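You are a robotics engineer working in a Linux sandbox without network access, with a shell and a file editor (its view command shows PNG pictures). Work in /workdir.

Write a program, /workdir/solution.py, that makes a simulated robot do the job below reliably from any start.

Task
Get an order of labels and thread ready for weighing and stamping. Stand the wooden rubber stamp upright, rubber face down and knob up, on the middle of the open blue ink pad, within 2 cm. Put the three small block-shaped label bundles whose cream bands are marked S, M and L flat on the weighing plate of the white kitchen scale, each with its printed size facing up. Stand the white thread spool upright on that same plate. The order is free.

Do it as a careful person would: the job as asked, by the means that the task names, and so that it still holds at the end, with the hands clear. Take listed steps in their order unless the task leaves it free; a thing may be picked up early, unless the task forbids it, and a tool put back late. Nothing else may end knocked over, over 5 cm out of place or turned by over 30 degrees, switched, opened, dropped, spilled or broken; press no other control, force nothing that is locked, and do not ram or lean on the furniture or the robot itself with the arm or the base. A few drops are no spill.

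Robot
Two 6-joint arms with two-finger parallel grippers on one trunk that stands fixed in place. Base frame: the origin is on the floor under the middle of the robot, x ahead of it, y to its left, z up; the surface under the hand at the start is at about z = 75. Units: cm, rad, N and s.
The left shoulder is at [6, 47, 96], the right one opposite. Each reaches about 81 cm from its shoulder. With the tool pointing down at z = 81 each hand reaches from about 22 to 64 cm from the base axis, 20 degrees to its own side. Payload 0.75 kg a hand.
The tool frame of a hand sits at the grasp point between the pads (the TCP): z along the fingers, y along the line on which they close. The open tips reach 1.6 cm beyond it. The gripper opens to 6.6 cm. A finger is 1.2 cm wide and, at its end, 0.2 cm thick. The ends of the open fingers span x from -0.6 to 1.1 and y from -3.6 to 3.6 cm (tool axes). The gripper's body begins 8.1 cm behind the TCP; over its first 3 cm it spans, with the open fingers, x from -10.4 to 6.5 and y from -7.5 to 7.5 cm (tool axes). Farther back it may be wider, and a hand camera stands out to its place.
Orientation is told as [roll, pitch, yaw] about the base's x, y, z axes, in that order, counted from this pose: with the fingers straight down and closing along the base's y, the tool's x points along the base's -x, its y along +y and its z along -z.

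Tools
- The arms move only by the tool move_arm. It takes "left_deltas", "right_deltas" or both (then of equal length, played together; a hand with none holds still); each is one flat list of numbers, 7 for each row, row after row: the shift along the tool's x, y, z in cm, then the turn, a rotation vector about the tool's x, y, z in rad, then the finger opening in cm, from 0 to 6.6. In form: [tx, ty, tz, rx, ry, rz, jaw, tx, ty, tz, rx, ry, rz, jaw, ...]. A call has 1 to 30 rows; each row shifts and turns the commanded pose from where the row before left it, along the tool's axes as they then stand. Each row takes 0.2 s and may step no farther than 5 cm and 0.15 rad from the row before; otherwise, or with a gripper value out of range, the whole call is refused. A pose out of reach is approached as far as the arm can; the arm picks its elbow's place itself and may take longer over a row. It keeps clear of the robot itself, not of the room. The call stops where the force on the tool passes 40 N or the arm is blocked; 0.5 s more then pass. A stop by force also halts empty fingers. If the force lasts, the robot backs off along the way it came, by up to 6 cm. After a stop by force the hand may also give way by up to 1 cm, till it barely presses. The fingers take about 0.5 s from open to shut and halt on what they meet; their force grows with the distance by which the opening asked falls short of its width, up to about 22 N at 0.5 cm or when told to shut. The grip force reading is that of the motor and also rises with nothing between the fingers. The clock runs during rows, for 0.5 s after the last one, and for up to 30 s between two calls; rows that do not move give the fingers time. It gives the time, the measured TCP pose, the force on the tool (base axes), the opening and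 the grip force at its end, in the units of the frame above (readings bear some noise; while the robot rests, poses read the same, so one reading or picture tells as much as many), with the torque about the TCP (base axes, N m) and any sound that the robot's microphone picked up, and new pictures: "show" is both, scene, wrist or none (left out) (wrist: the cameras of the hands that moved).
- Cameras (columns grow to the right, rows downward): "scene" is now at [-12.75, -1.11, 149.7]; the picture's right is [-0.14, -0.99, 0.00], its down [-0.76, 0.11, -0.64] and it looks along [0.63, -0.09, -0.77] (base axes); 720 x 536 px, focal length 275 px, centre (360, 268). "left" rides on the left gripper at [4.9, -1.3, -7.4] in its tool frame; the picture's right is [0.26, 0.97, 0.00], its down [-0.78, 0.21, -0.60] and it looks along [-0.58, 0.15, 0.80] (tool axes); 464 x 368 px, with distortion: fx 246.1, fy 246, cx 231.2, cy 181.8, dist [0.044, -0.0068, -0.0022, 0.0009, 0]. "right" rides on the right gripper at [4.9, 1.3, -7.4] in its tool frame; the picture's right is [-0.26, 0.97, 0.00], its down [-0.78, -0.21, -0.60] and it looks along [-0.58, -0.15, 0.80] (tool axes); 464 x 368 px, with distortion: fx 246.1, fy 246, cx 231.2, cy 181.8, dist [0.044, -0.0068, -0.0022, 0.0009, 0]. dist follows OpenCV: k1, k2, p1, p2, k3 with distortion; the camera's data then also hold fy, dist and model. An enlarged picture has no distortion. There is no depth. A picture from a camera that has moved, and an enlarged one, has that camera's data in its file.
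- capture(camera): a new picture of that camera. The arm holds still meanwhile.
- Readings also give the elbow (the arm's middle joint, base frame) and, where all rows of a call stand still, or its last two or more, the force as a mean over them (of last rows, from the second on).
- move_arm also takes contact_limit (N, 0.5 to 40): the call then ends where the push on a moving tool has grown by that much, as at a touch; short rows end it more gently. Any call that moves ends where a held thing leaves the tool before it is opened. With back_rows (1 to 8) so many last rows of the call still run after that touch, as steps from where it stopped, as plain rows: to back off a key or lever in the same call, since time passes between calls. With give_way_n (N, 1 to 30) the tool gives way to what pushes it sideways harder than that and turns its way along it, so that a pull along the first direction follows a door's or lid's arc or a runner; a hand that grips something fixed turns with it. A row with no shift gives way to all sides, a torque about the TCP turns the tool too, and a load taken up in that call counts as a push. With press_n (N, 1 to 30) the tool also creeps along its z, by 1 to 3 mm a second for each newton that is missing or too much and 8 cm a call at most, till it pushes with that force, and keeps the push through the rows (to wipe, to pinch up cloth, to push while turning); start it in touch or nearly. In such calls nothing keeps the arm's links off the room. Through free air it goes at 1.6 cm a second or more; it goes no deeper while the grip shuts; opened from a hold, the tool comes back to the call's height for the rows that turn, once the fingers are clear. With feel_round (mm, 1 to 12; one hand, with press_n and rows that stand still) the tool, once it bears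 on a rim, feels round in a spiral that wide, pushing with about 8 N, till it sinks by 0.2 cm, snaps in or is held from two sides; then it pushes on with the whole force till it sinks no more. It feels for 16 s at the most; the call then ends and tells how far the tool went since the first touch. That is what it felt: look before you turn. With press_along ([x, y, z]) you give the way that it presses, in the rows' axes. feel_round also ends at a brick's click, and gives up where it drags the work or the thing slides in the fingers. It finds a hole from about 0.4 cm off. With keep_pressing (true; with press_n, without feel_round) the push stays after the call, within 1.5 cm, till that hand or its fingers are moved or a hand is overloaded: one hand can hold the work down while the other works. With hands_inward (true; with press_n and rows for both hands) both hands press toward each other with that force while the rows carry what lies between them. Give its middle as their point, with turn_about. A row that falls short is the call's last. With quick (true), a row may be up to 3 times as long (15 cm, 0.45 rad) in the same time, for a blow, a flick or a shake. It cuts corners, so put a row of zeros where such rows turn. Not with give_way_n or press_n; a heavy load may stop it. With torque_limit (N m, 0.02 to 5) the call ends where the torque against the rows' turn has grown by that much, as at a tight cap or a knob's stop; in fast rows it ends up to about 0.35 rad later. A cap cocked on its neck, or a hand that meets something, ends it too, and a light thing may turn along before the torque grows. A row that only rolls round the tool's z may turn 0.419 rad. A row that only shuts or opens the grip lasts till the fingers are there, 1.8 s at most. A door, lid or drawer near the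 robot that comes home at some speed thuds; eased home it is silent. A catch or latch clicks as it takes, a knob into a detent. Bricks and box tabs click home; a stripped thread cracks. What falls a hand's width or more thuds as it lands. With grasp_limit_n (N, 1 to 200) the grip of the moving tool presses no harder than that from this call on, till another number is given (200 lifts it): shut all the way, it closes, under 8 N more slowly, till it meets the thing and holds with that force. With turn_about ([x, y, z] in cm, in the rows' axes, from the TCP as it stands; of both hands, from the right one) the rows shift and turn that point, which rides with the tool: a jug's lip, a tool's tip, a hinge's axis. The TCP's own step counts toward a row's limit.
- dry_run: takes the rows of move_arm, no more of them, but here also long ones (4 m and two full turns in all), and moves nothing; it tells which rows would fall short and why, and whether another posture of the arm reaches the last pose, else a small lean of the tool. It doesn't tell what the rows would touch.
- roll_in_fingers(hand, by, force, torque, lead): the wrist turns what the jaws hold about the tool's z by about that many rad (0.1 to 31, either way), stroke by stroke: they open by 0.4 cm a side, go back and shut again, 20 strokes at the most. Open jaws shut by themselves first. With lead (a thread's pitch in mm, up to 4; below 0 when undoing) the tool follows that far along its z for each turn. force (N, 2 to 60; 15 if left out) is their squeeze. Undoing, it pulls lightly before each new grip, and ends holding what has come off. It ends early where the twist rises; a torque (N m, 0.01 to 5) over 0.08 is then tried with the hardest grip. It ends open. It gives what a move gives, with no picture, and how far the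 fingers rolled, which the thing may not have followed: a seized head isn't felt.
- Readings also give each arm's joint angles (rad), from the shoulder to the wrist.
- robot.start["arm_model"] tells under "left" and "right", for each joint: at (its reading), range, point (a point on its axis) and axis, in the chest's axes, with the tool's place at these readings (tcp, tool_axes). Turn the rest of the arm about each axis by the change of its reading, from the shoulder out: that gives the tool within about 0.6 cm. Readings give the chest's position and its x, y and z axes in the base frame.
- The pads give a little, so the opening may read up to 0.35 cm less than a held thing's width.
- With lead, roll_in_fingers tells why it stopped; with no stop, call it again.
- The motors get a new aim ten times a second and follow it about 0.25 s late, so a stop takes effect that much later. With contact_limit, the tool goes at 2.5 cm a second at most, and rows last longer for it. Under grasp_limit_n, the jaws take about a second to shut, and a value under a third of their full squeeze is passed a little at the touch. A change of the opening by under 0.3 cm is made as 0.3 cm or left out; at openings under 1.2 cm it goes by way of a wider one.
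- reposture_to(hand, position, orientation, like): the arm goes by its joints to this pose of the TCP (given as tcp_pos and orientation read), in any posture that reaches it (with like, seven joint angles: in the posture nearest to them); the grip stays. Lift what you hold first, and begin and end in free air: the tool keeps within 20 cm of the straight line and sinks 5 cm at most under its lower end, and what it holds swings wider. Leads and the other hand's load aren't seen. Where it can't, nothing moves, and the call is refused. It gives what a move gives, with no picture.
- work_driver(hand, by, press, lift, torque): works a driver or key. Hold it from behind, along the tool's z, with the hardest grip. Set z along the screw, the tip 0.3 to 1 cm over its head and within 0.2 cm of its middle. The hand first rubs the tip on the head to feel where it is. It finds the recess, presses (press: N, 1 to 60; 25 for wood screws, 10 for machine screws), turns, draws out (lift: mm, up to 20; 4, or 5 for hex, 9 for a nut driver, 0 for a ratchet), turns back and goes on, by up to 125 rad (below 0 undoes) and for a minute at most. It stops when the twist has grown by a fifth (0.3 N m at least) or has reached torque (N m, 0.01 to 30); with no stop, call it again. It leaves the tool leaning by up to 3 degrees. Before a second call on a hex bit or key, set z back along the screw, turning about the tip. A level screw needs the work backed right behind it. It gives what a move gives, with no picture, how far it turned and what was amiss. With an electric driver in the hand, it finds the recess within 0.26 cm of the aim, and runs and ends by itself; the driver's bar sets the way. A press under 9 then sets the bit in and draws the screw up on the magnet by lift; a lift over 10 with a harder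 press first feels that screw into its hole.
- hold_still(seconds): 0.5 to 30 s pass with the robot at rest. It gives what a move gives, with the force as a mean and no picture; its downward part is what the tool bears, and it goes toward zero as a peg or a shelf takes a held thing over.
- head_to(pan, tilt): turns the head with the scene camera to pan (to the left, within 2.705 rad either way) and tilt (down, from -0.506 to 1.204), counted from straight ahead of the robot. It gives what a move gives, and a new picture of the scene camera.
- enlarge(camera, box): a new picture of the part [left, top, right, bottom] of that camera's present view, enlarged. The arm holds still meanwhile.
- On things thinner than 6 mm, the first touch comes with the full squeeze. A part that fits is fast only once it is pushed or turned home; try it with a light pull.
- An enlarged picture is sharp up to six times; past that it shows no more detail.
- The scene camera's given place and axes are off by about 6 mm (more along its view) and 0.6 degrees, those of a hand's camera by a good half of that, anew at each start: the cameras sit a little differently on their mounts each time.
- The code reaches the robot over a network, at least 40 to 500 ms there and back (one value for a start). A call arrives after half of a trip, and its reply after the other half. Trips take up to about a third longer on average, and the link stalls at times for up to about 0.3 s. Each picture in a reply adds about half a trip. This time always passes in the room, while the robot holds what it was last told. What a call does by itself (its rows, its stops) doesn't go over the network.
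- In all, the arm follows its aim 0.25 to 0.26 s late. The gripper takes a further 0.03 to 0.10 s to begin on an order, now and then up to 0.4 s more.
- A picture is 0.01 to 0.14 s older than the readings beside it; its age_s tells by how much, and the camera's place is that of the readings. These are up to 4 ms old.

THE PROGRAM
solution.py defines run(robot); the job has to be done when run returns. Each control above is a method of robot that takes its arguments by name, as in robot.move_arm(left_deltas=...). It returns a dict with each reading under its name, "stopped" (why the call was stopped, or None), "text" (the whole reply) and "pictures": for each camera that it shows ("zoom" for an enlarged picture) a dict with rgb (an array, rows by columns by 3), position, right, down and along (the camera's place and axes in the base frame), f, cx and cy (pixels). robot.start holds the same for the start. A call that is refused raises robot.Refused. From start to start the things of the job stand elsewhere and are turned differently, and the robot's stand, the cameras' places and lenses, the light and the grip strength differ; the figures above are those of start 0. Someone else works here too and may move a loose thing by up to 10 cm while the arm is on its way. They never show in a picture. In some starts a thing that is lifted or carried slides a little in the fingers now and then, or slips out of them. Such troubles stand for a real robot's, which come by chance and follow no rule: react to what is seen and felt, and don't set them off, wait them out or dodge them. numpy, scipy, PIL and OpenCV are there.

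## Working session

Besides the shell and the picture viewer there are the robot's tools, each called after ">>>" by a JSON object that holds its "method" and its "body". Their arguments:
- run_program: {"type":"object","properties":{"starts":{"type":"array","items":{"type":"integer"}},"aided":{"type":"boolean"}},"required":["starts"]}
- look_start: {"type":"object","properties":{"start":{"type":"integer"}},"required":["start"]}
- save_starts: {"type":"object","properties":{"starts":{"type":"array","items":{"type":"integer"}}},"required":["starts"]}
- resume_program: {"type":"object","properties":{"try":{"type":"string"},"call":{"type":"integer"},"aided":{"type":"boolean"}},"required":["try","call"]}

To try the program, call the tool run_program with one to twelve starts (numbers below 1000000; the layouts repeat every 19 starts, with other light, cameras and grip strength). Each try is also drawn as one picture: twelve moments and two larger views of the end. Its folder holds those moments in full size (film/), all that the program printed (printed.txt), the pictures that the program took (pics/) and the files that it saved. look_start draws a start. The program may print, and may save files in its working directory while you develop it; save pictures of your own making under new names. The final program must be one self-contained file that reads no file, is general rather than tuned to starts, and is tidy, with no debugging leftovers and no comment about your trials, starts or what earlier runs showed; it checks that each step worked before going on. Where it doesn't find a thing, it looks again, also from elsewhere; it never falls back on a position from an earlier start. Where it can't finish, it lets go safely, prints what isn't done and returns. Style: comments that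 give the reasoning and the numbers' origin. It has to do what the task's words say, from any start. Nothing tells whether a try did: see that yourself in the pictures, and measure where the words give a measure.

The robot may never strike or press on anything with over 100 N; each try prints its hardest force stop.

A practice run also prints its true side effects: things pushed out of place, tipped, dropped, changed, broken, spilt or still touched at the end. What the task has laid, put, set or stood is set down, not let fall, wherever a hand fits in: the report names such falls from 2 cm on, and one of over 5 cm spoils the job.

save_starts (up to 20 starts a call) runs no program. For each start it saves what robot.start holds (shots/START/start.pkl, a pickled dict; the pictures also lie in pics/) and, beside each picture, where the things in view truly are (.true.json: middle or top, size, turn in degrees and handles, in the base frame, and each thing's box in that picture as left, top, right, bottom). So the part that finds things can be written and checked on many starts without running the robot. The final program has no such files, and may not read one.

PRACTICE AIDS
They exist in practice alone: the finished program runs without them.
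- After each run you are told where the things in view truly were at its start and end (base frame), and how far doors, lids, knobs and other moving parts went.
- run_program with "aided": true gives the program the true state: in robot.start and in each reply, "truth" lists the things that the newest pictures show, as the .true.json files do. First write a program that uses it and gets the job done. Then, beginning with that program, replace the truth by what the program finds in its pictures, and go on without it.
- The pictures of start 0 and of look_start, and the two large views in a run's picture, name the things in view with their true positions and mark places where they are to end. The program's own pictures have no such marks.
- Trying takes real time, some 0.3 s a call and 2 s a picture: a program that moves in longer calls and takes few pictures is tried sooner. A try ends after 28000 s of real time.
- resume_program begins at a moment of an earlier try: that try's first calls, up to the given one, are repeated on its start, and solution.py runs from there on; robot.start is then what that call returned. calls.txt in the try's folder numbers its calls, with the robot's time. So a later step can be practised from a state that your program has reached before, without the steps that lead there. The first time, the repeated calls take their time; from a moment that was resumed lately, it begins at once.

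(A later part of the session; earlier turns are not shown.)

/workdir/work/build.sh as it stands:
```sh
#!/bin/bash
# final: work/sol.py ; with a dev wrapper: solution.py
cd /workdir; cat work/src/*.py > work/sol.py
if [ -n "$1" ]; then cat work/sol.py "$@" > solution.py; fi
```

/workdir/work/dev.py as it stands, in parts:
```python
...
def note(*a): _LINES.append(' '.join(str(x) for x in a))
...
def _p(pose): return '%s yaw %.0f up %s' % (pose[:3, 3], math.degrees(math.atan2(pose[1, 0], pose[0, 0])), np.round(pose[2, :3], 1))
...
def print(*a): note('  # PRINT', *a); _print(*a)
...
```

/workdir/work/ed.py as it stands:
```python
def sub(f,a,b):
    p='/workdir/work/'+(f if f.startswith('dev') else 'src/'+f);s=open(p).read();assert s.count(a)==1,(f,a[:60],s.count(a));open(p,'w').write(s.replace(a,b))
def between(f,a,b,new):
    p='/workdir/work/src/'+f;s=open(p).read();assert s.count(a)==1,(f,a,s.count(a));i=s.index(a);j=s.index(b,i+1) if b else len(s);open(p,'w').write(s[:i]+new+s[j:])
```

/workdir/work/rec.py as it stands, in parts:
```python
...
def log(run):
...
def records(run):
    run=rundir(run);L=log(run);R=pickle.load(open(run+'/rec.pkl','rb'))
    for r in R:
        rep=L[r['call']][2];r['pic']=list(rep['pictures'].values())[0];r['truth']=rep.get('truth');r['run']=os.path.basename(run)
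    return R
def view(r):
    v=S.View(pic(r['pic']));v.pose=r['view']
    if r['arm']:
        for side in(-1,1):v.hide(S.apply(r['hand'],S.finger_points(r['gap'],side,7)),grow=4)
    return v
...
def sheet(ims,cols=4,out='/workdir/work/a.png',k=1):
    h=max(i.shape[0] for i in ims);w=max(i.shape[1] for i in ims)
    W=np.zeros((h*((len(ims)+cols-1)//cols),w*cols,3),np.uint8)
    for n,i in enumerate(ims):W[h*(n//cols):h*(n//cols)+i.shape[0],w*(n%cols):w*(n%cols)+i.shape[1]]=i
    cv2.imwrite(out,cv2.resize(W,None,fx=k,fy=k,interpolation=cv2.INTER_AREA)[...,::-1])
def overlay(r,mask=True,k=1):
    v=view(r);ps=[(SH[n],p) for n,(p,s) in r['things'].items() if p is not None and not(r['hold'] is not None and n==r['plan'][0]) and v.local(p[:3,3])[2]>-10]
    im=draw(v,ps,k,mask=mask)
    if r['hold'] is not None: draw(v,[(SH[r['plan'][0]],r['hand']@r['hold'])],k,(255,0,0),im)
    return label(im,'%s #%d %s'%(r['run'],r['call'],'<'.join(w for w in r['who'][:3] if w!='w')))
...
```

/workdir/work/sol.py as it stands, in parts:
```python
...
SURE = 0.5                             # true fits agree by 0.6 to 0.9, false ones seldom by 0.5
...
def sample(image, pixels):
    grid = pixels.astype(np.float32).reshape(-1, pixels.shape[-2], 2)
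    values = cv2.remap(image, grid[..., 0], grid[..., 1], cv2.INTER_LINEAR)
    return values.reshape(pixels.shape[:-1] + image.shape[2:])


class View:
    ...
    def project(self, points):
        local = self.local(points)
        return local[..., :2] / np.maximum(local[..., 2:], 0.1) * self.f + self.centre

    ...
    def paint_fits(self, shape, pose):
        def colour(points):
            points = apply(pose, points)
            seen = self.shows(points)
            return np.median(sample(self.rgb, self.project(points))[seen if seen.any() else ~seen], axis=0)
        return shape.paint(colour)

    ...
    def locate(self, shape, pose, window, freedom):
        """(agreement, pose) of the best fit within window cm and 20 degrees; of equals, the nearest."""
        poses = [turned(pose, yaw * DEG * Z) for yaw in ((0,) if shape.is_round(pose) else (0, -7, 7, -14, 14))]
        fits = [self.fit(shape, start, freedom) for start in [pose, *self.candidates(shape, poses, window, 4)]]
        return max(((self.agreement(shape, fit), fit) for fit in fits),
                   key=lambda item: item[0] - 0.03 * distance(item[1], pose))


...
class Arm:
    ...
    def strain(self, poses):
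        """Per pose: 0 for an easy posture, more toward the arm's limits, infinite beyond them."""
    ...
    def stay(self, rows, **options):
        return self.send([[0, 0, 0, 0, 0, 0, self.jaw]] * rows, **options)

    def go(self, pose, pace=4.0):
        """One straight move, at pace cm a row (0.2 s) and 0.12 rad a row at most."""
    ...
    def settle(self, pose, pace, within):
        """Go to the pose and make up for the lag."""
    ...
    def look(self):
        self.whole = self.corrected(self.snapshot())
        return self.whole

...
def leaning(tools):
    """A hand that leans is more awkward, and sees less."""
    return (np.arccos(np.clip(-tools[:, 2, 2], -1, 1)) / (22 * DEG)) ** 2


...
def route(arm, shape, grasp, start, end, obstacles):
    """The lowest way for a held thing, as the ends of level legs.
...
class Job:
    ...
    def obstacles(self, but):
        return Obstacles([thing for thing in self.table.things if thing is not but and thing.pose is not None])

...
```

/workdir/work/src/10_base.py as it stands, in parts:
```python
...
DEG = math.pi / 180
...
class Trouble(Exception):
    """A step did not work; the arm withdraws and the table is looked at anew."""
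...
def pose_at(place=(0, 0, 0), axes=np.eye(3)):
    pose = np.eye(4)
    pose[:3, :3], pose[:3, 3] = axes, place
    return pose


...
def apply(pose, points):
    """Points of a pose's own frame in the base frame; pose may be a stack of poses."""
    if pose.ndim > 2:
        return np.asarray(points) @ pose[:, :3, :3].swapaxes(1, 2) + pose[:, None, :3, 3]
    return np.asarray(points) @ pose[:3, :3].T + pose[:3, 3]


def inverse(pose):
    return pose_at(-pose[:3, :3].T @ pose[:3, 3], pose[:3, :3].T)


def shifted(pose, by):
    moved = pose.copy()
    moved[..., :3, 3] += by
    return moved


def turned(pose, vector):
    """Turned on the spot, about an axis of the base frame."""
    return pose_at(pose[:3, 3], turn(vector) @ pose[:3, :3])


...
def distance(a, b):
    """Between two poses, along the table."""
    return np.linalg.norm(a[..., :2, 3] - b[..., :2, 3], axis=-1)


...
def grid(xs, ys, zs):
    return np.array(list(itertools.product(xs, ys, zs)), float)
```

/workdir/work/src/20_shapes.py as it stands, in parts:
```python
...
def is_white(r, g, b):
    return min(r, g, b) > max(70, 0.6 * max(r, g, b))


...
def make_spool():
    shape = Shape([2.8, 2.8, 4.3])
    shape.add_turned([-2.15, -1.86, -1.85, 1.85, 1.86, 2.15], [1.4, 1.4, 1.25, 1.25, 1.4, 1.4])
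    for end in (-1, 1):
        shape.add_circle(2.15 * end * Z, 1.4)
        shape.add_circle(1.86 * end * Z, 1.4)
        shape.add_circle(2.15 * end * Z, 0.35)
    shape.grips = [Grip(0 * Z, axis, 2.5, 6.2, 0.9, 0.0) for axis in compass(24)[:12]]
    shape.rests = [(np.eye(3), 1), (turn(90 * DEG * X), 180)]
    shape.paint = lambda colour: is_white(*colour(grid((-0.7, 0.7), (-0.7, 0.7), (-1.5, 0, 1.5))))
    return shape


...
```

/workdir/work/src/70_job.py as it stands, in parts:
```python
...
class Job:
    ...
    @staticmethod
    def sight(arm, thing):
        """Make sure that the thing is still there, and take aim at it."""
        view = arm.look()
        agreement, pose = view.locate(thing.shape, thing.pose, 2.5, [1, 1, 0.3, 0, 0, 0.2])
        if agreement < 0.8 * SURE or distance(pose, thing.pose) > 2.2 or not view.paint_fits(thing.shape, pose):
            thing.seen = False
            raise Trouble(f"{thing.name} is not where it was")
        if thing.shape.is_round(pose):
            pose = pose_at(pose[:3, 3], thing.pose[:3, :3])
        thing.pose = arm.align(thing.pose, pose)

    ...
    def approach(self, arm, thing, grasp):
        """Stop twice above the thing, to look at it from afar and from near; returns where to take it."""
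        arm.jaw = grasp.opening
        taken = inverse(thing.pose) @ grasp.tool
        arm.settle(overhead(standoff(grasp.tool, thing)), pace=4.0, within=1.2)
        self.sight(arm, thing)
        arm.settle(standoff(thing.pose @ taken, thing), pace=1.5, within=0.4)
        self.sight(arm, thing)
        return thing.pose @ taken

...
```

View /workdir/work/a.png

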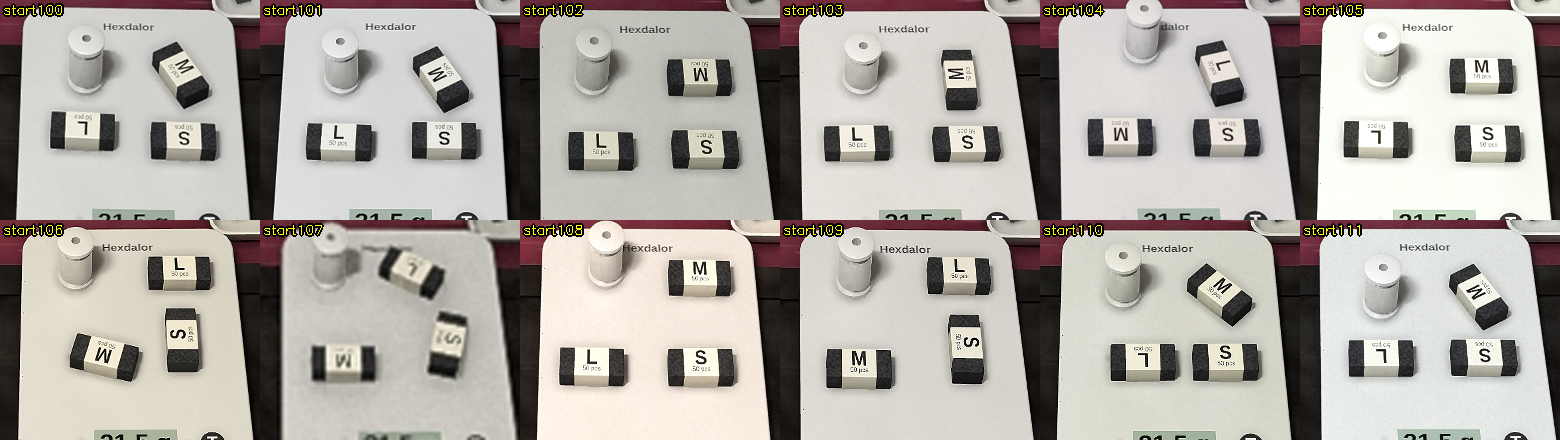

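```bash
cd /workdir; python3 work/rec.py 015_start105 150 160 168; grep -n "calib\|align" runs/015_start105/log.txt | grep "#" | cut -c1-170; python3 - <<'E'
import sys;sys.path.insert(0,'/workdir/work')
from rec import *
for r in records('015_start105'):
    if r['call'] in(148,150,160,170):
        v=view(r);a,p=v.locate(S.SPOOL,r['things']['the spool'][0],2.5,[1,1,.3,0,0,.2])
        pts=S.apply(p,S.grid((-0.7, 0.7), (-0.7, 0.7), (-1.5, 0, 1.5)))
        print(r['call'],np.median(S.sample(v.rgb,v.project(pts)),0),np.median(v.rgb.reshape(-1,3),0))
E
```

```text
26:  # calib True the scale right offset [-0.78 -0.37  0.09] tilt [ 0.14 -0.54  1.32] mount [ 0.07 -0.02 -0.16]
31:  # align [-0.07  0.06 -0.01] local [ 0.07 -0.06  0.01]
36:  # align [ 0.06  0.01 -0.05] local [ 0.   -0.07  0.05]
48:  # align [-0.01 -0.03 -0.  ] local [ 0.01 -0.04  0.05]
67:  # align [0.16 0.01 0.1 ] local [-0.15 -0.05 -0.05]
86:  # align [-0.2   0.03  0.03] local [ 0.05 -0.09 -0.08]
91:  # align [ 0.03 -0.02 -0.13] local [ 0.01 -0.07  0.05]
103:  # align [-0.06  0.07  0.  ] local [ 0.07 -0.14  0.05]
123:  # align [ 0.1  -0.27  0.03] local [-0.02  0.13  0.02]
128:  # align [0.   0.07 0.02] local [-0.03  0.06  0.  ]
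145:  # align [-0.09  0.18 -0.  ] local [ 0.06 -0.12  0.  ]
162:  # calib True the scale left offset [-1.39 -1.66  0.42] tilt [-4.38 -1.22  0.38] mount [ 0.07  0.02 -0.19]
167:  # align [-1.11 -0.83  0.04] local [ 1.    0.83 -0.04]
172:  # align [ 0.33  0.33 -0.02] local [ 0.67  0.5  -0.02]
186:  # align [0.41 0.52 0.  ] local [ 0.26 -0.02 -0.02]
207:  # align [-0.27 -0.16 -0.07] local [0.33 0.05 0.07]
225:  # align [ 0.06 -0.07  0.  ] local [0.28 0.12 0.07]
243:  # align [1.69 0.59 0.26] local [-1.   -0.62 -0.27]
247:  # align [-0.45 -0.16 -0.01] local [-0.55 -0.46 -0.26]
263:  # align [-0.   -0.49  0.  ] local [-0.55  0.03 -0.26]
148 [96.5 96.  91.5] [41. 39. 37.]
150 [76.  73.5 68. ] [42. 40. 38.]
160 [71.5 68.5 64. ] [37. 35. 33.]
170 [106. 103.  95.] [36. 34. 33.]
```

View /workdir/work/a.png

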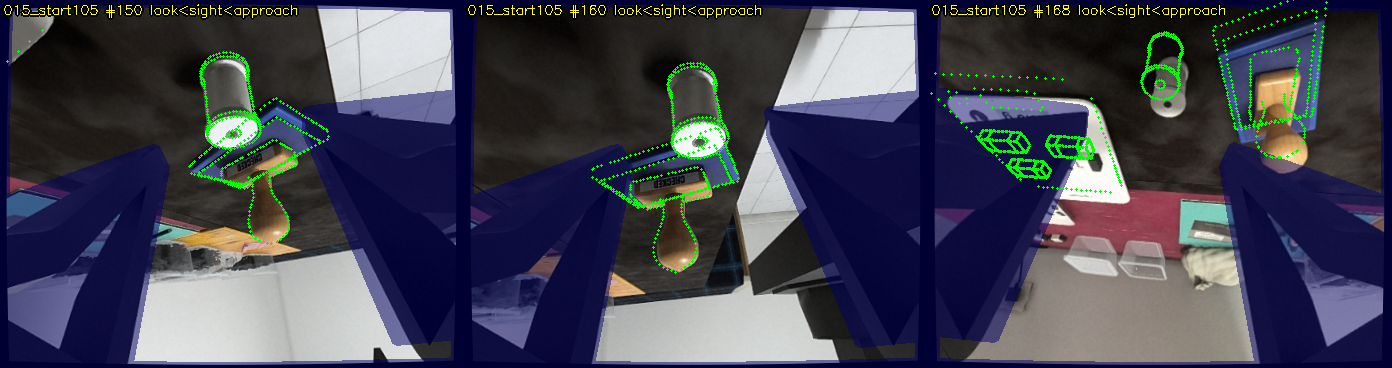

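```bash
cd /workdir; sed -n 158,175p runs/015_start105/log.txt | cut -c1-170; python3 - <<'E'
import sys;sys.path.insert(0,'/workdir/work')
from rec import *
R=[r for r in records('015_start105') if r['arm']=='left']
print([(r['call'],r['who'][:2]) for r in R])
# redo with final calibration
ims=[]
for r in R[:4]:
    if r is R[0]:
        n=R[1];L=log('015_start105');rep=L[r['call']][2]
        from scipy.spatial.transform import Rotation as Rot
        reading=S.pose_at(rep['left_tcp_pos'],Rot.from_euler('xyz',rep['left_orientation']).as_matrix()@S.DOWN)
        hand=S.pose_at(reading[:3,3]+n['offset'],n['tilt']@reading[:3,:3])
        r['view']=hand@S.inverse(r['hand'])@r['view'];r['hand']=hand
    ims.append(overlay(r,mask=False))
sheet(ims,4)
E
```

```text
  # SURVEY missing [] cpu 23
  # PLAN the stamp left e 0.2 lean 6 w 3.2 from [49.7  20.19 78.9 ] yaw 2 up [0. 0. 1.] to [32.1  19.18 79.85] yaw 11 up [-0.  0.  1.] the ink pad
113 190s l calibrate<move n16 p [36.99  5.38 89.18] F [-12.  17.  -2.] gap 4.99 0.1 
114 190s l calibrate n1 p [37.02  5.28 89.13] F [-11.  17.  -1.] gap 4.99 0.0 
  # calib True the scale left offset [-1.39 -1.66  0.42] tilt [-4.38 -1.22  0.38] mount [ 0.07  0.02 -0.19]
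115 194s l settle<approach n6 p [50.06 22.12 91.21] F [-4.  3. -8.] gap 6.6 0.0 
116 195s l settle<approach n1 p [50.46 22.55 91.97] F [ 6. -4. -5.] gap 6.6 0.0 
117 196s l look n1 p [50.46 22.54 92.09] F [ 9. -5. -4.] gap 6.6 0.0 
  # locate stamp 0.55 d [-1.11 -0.83  0.04] ang 1.9
  # align [-1.11 -0.83  0.04] local [ 1.    0.83 -0.04]
118 198s l settle<approach n5 p [50.75 20.94 87.83] F [ 4. -1.  6.] gap 6.6 0.1 
119 199s l settle<approach n2 p [49.96 21.12 85.69] F [ 4. -2.  5.] gap 6.6 0.0 
120 200s l look n1 p [49.94 21.16 85.6 ] F [ 3. -2.  6.] gap 6.6 0.0 
  # locate stamp 0.48 d [ 0.33  0.33 -0.02] ang 1.8
  # align [ 0.33  0.33 -0.02] local [ 0.67  0.5  -0.02]
121 202s l reach_down<move n5 p [50.2  21.08 81.12] F [-8.  4.  4.] gap 6.6 0.0 
122 203s l reach_down<move n1 p [50.36 21.21 81.01] F [-12.   6.   4.] gap 6.6 0.2 
123 206s l set_jaw<take n2 p [50.58 21.2  80.98] F [-14.   9.   2.] gap 2.79 14.5 
[(114, ['calibrate', 'w']), (117, ['look', 'sight']), (120, ['look', 'sight']), (133, ['look', 'deliver']), (168, ['look', 'sight']), (170, ['look', 'sight']), (185, ['look', 'deliver'])]
```

View /workdir/work/a.png

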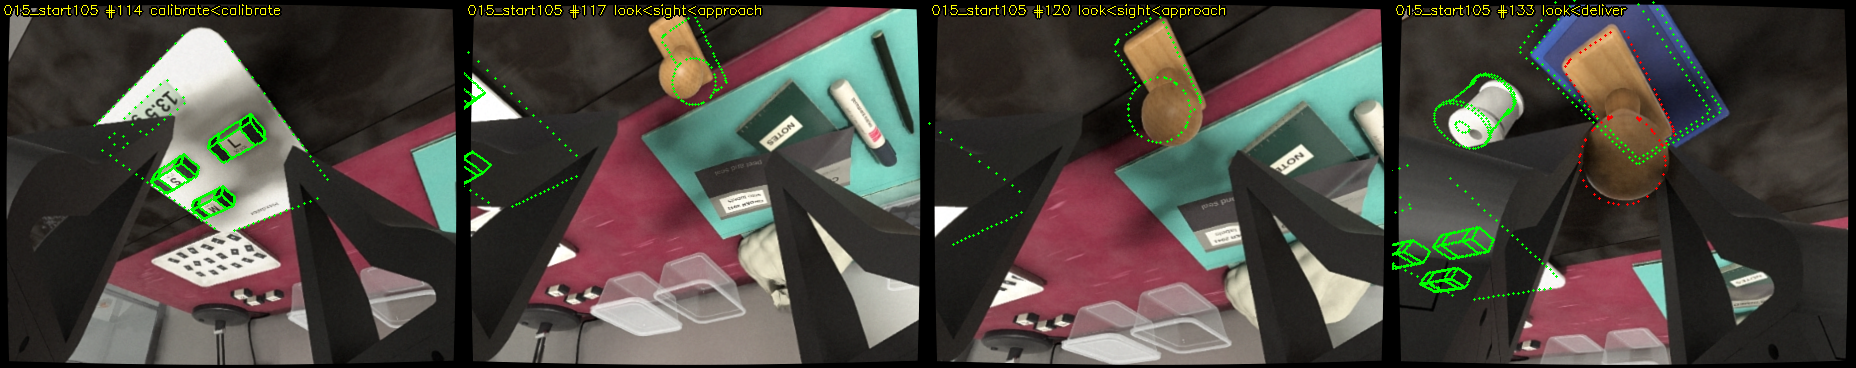

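```bash
cd /workdir; python3 - <<'E'
import sys;sys.path.insert(0,'work')
from ed import *
sub('20_shapes.py','''    shape.paint = lambda colour: is_white(*colour(grid((-0.7, 0.7), (-0.7, 0.7), (-1.5, 0, 1.5))))
''','''    # Its side may be in deep shade while an end is lit, or the other way round.
    shape.paint = lambda colour: any(is_white(*colour(grid((-0.7, 0.7), (-0.7, 0.7), heights)))
                                     for heights in ((-1.5, 0, 1.5), (-2.15,), (2.15,)))
''')
sub('70_job.py','''    def sight(arm, thing):
        """Make sure that the thing is still there, and take aim at it."""
        view = arm.look()
        agreement, pose = view.locate(thing.shape, thing.pose, 2.5, [1, 1, 0.3, 0, 0, 0.2])
        if agreement < 0.8 * SURE or distance(pose, thing.pose) > 2.2 or not view.paint_fits(thing.shape, pose):''','''    def sight(arm, thing, slack):
        """Make sure that the thing is still there, within slack cm, and take aim at it."""
        view = arm.look()
        agreement, pose = view.locate(thing.shape, thing.pose, slack, [1, 1, 0.3, 0, 0, 0.2])
        if agreement < 0.8 * SURE or distance(pose, thing.pose) > slack or not view.paint_fits(thing.shape, pose):''')
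sub('70_job.py','''within=1.2)
        self.sight(arm, thing)''','''within=1.2)
        self.sight(arm, thing, slack=3.0)              # 1 cm and 5 degrees of the hand's error, from 23 cm''')
sub('70_job.py','''within=0.4)
        self.sight(arm, thing)''','''within=0.4)
        self.sight(arm, thing, slack=2.0)''')
E
work/build.sh work/dev.py; cat work/inhand.py
```

```text
import sys;sys.path.insert(0,'/workdir/work')
from rec import *
np.set_printoptions(precision=1,suppress=True,linewidth=170)
ims=[]
for run in sorted(sum((glob.glob('/workdir/runs/'+a+'*') for a in sys.argv[1].split(',')),[])):
    for r in records(run):
        if r['hold'] is None or r['gap']<.6: continue
        v=view(r);sh=SH[r['plan'][0]];p=r['hand']@r['hold'];pivot=S.apply(r['hand'],[S.PAD_X,0,0.6])
        a0=v.agreement(sh,p)
        ms=[v.refine([(sh,p)],pivot,[.3,.3,.3,.15,.15,.15],(14,10,6,4,3,2),np.r_[0,0,0,w]) for w in np.vstack([0*S.Z,.2*np.eye(3),-.2*np.eye(3)])]
        m=max(ms,key=lambda m:v.agreement(sh,m@p)-.3*S.angle_between(m,np.eye(4)));a1=v.agreement(sh,m@p)
        R=r['hand'][:3,:3];w=np.degrees(R.T@S.turn_vector(m[:3,:3]));d=R.T@(S.apply(m,pivot)-pivot)
        if a1-a0>float(sys.argv[2]) or a1<.45:
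            print(r['run'],r['call'],r['plan'][0],'%.2f %.2f'%(a0,a1),'w',w,'d',d)
            ims.append(label(draw(v,[(sh,p)],1,(255,0,0),draw(v,[(sh,m@p)]))[:300,60:404].copy(),'%s %d'%(r['run'][4:],r['call'])))
sheet(ims,6,k=.75)
```

```bash
cd /workdir; python3 work/inhand.py 015 0.25
```

```text
015_start100 32 bundle S 0.11 0.63 w [ 0.1 -0.8  0.4] d [-0.2 -0.1  0.2]
015_start100 61 bundle M 0.07 0.61 w [-0.  -1.8  0.6] d [ 0.  -0.1  0.4]
015_start100 92 bundle L 0.07 0.69 w [ 0.1 -2.2  1. ] d [-0.2 -0.1 -0.3]
015_start100 126 the stamp 0.24 0.65 w [ 1.1 -0.3  1.9] d [-0.1  0.  -0.2]
015_start101 36 bundle S 0.11 0.56 w [ 2.4 -3.2  0.2] d [ 0.2 -0.1  0.2]
015_start101 67 bundle M 0.12 0.64 w [ 2.9 -3.2  1.4] d [ 0.  -0.1  0.2]
015_start101 102 bundle L 0.15 0.48 w [ 2.7 -8.6  0. ] d [-0.  -0.1  0.2]
015_start102 34 bundle S 0.15 0.60 w [ 2.3 -0.8 -0.3] d [-0.2 -0.1  0.2]
015_start102 65 bundle M 0.11 0.60 w [ 2.2 -1.2  0.2] d [ 0.  -0.2  0.3]
015_start102 99 bundle L 0.23 0.59 w [ 2.2 -2.2 -0.1] d [-0.  -0.2  0.2]
015_start102 129 the stamp 0.33 0.65 w [-1.5 -1.1 -1.3] d [-0.1 -0.1 -0. ]
015_start102 157 the spool 0.26 0.34 w [-2.2 -0.4  0.5] d [0.  0.1 0.1]
015_start103 45 bundle S 0.22 0.55 w [ 1.5 -3.   0.5] d [-0.1 -0.1  0.1]
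015_start103 76 bundle M 0.23 0.59 w [ 1.6 -0.5  0.4] d [-0.1 -0.2  0.1]
015_start103 109 bundle L 0.07 0.62 w [ 1.4 -1.   0.7] d [-0.2 -0.1 -0.1]
015_start104 76 bundle M 0.19 0.54 w [1.  1.9 0.5] d [-0.1  0.1  0.1]
015_start104 105 bundle L 0.28 0.70 w [ 3.3 -2.6  1.3] d [-0.  -0.2  0.1]
015_start104 133 the stamp 0.16 0.67 w [0.2 0.6 0. ] d [0.2 0.1 0.1]
015_start104 162 the spool 0.17 0.56 w [ 2.4 -2.4 -1.1] d [ 0.1 -0.1  0.1]
015_start105 32 bundle S 0.10 0.67 w [ 1.7  0.  -0.1] d [ 0.1 -0.2  0.2]
015_start105 69 bundle M 0.08 0.59 w [ 1.9  0.3 -1.4] d [-0.1  0.  -0.1]
015_start105 102 bundle L 0.34 0.73 w [ 1.2 -0.9  0.9] d [-0.  -0.1  0. ]
015_start105 133 the stamp 0.24 0.71 w [ 3.2 -1.3 -2.1] d [0.2 0.  0. ]
015_start105 185 the spool 0.29 0.55 w [-0.1  2.1  0.1] d [-0.2  0.1  0.2]
015_start106 35 bundle S 0.13 0.56 w [ 2.4 -1.8  0.8] d [-0.1 -0.2  0.1]
015_start106 63 bundle M 0.20 0.61 w [ 2.8 -1.6 -0. ] d [-0.1 -0.2  0.1]
015_start106 89 bundle L 0.17 0.50 w [-8.5 -1.8 -3.5] d [-0.  -0.1  0.3]
015_start106 122 the stamp 0.40 0.69 w [ 1.3 -0.5 -2.9] d [0.  0.  0.2]
015_start106 157 the spool 0.33 0.63 w [-2.  -2.7  0.5] d [-0.   0.1  0. ]
015_start107 36 bundle S 0.10 0.66 w [-0.2  0.  -0.4] d [ 0.  -0.1  0.3]
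015_start107 63 bundle M 0.35 0.69 w [-0.3 -2.2 -0.6] d [ 0.  -0.2  0. ]
015_start107 92 bundle L 0.11 0.65 w [-0.5 -0.6 -0.3] d [-0.1 -0.2  0.1]
015_start107 121 the stamp 0.27 0.73 w [ 4.2 -2.   0.1] d [-0.1  0.1  0. ]
015_start108 32 bundle S 0.08 0.61 w [ 3.5  0.7 -1.7] d [-0.2 -0.   0.1]
015_start108 62 bundle M 0.18 0.63 w [ 3.4 -1.  -2.2] d [-0.1 -0.   0.2]
015_start108 122 the stamp 0.46 0.78 w [-0.3 -1.1 -0.6] d [ 0.1 -0.  -0.3]
015_start108 156 the spool 0.11 0.51 w [-6.  -3.9  1.9] d [-0.   0.2 -0.2]
015_start109 34 bundle S 0.25 0.71 w [-0.1  0.3  0.2] d [-0.  -0.2 -0. ]
015_start109 62 bundle M 0.19 0.69 w [ 0.1 -2.2  0. ] d [ 0.1 -0.1  0.1]
015_start109 93 bundle L 0.08 0.56 w [-5.4 -0.9 -1.3] d [-0.3 -0.2  0.5]
015_start109 123 the stamp 0.28 0.73 w [ 1.6 -0.1  0.2] d [-0.  -0.1 -0.1]
015_start110 34 bundle S 0.09 0.59 w [ 2.6 -1.  -0.2] d [ 0.  -0.1  0.2]
015_start110 64 bundle M 0.16 0.55 w [ 2.3 -2.4  0.2] d [-0.  -0.2  0.2]
015_start110 99 bundle L 0.20 0.62 w [ 2.3 -2.4  0.3] d [-0.1 -0.1  0.2]
015_start111 35 bundle S 0.08 0.67 w [ 1.7 -1.2  0.5] d [-0.1 -0.2  0.1]
015_start111 70 bundle M 0.16 0.61 w [ 1.7 -0.5  0.8] d [-0.  -0.2  0.3]
015_start111 98 bundle L 0.08 0.64 w [ 1.8 -1.4 -0.2] d [ 0.1 -0.2  0.2]
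015_start111 159 the spool 0.24 0.41 w [ 1.4  0.9 -0.9] d [0.  0.1 0.1]
```

View /workdir/work/a.png

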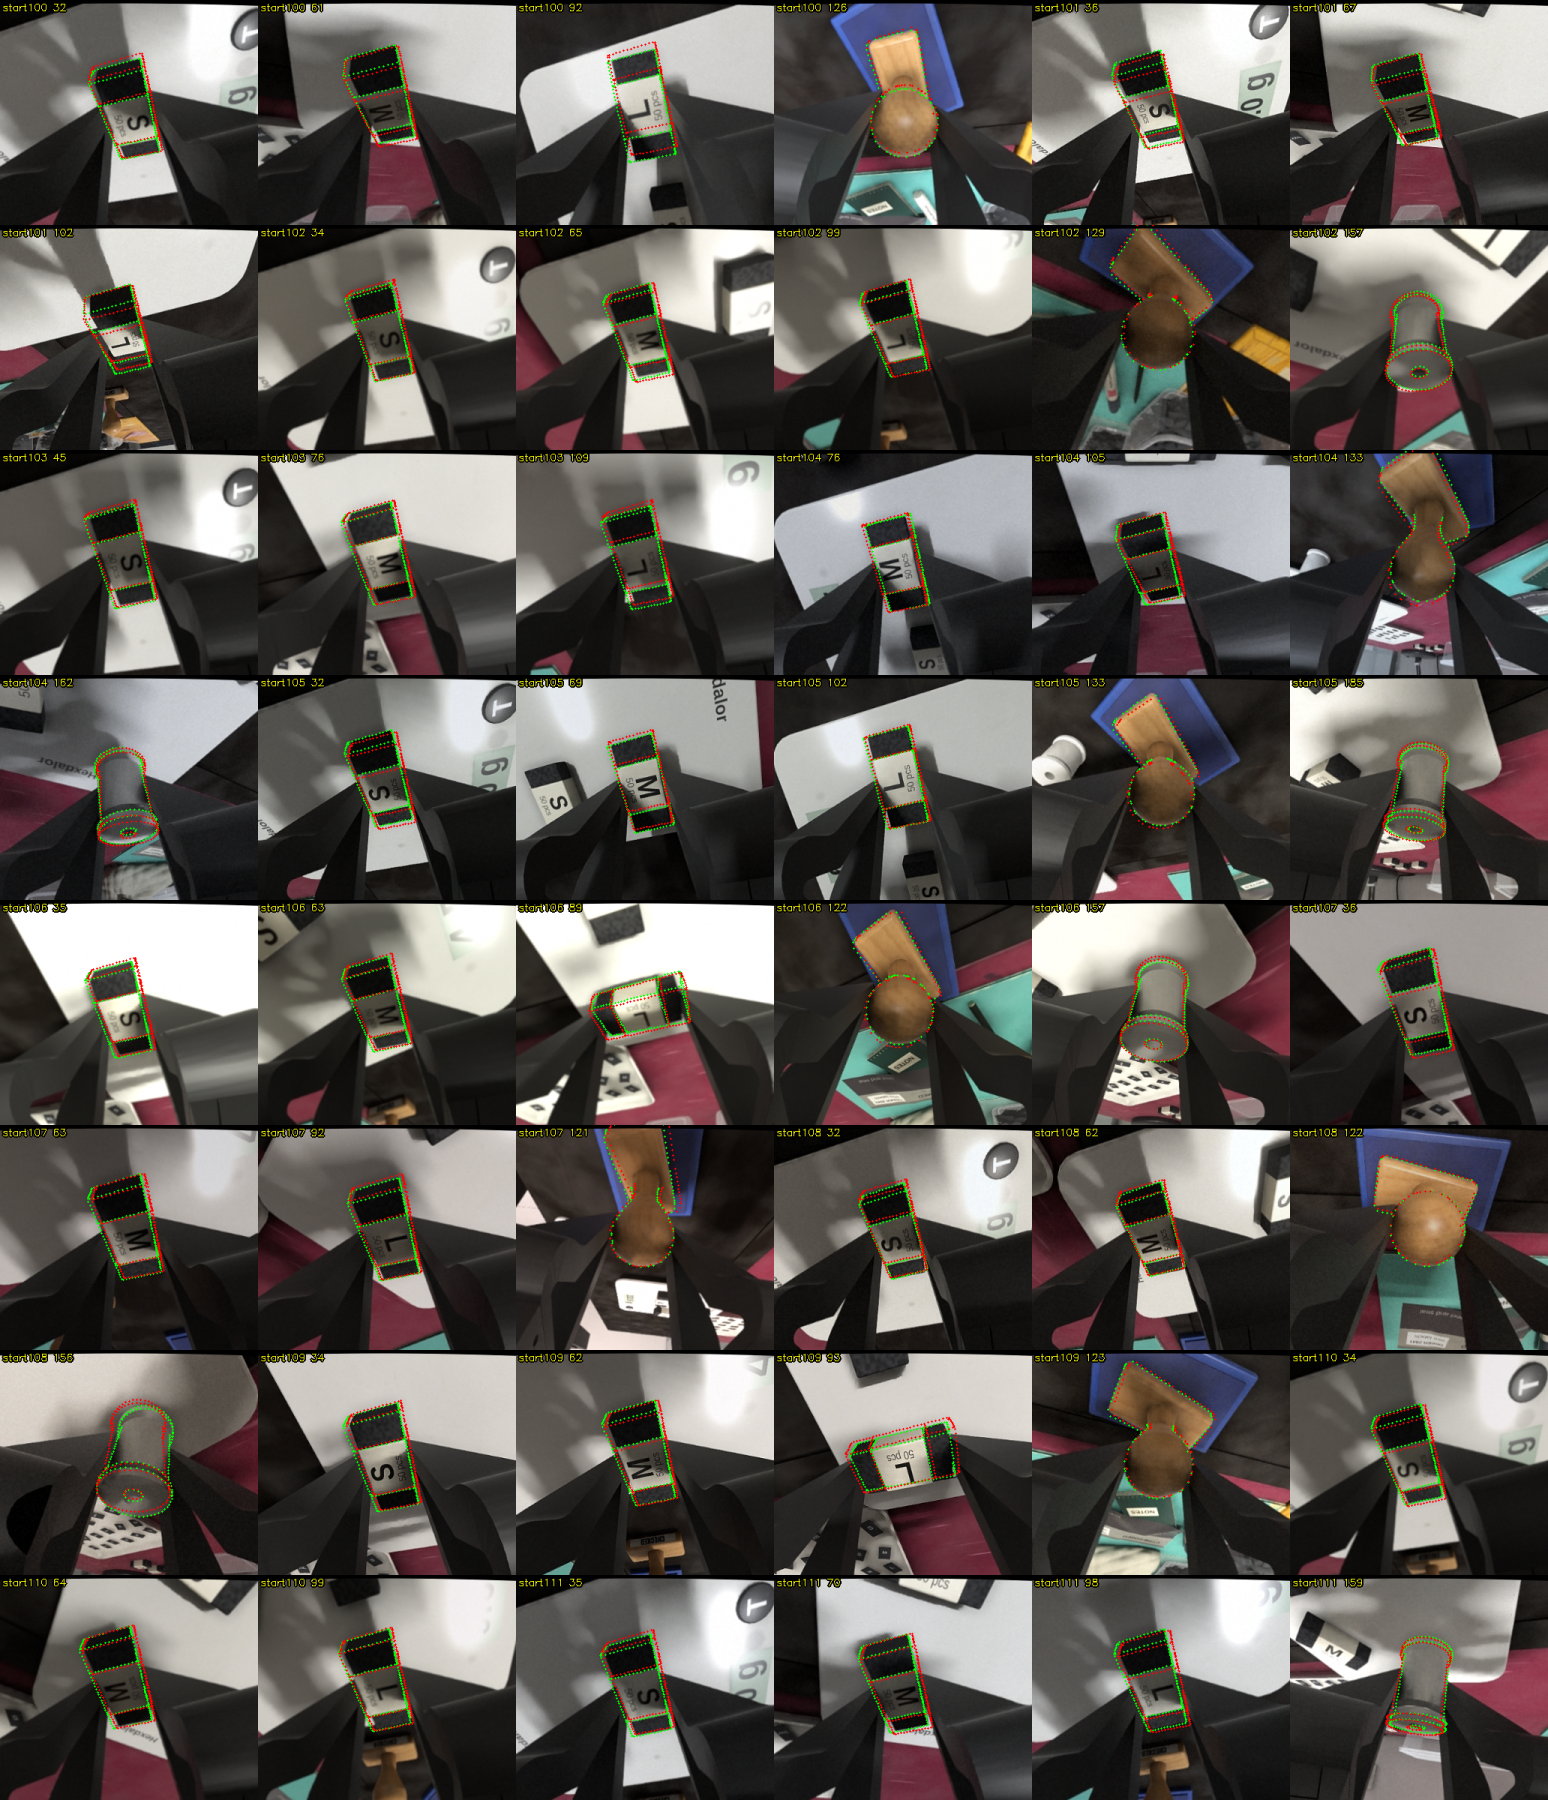

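```bash
cd /workdir; cat > work/dev_drop.py <<'E'


# ================================================================ forced drops (practice only)
_rng = np.random.default_rng(int(abs(time.time() * 1000)) % 2 ** 31)
_SAB = {}
_carry = Job.carry
def _sab(self, arm, thing, grasp, goal):
    mode = _SAB.pop(thing.name, None)
    if mode is None:
        return _carry(self, arm, thing, grasp, goal)
    legs = route(arm, thing.shape, grasp, arm.pose, goal @ inverse(grasp.hold), self.obstacles(thing))
    n = _rng.integers(len(legs))
    for leg in legs[:n + 1]:
        for _ in range(5):
            if arm.pose[2, 3] > leg[2, 3] - 0.4: break
            arm.go(shifted(arm.pose, (leg[2, 3] - arm.pose[2, 3]) * Z), pace=1.0)
        arm.go(leg, pace=1.2)
    back = arm.pose
    if mode == 'tip':
        opts = [shifted(turned(back, a * DEG * back[:3, 1]), 1.0 * Z) for a in (-48, 48)]
        cost = arm.strain(np.array(opts)) + leaning(np.array(opts))
        if cost.min() < np.inf:
            arm.settle(shifted(back, 1.5 * Z), 1.5, 0.6)
            arm.go(opts[cost.argmin()], 2.0)
    note('  # PRINT SABOTAGE', mode, thing.name, 'leg', n, 'of', len(legs), _p(arm.pose @ grasp.hold))
    arm.jaw = 6.6; arm.stay(3)
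    if mode == 'tip':
        arm.go(shifted(arm.pose, 2 * Z), 2.0); arm.go(shifted(back, 1.5 * Z), 2.0)
    arm.jaw = 0.0; arm.stay(1)
    raise Trouble('forced slip')
Job.carry = _sab
_run2 = run
def run(robot):
    _SAB.update({name: _rng.choice(MODES) for name in NAMES})
    _run2(robot)
E
cat > work/dev_cfg.py <<'E'
MODES = ['drop']
NAMES = ['bundle M', 'the stamp', 'the spool']
E
work/build.sh work/dev.py work/dev_drop.py work/dev_cfg.py
```

```text
(no output)
```

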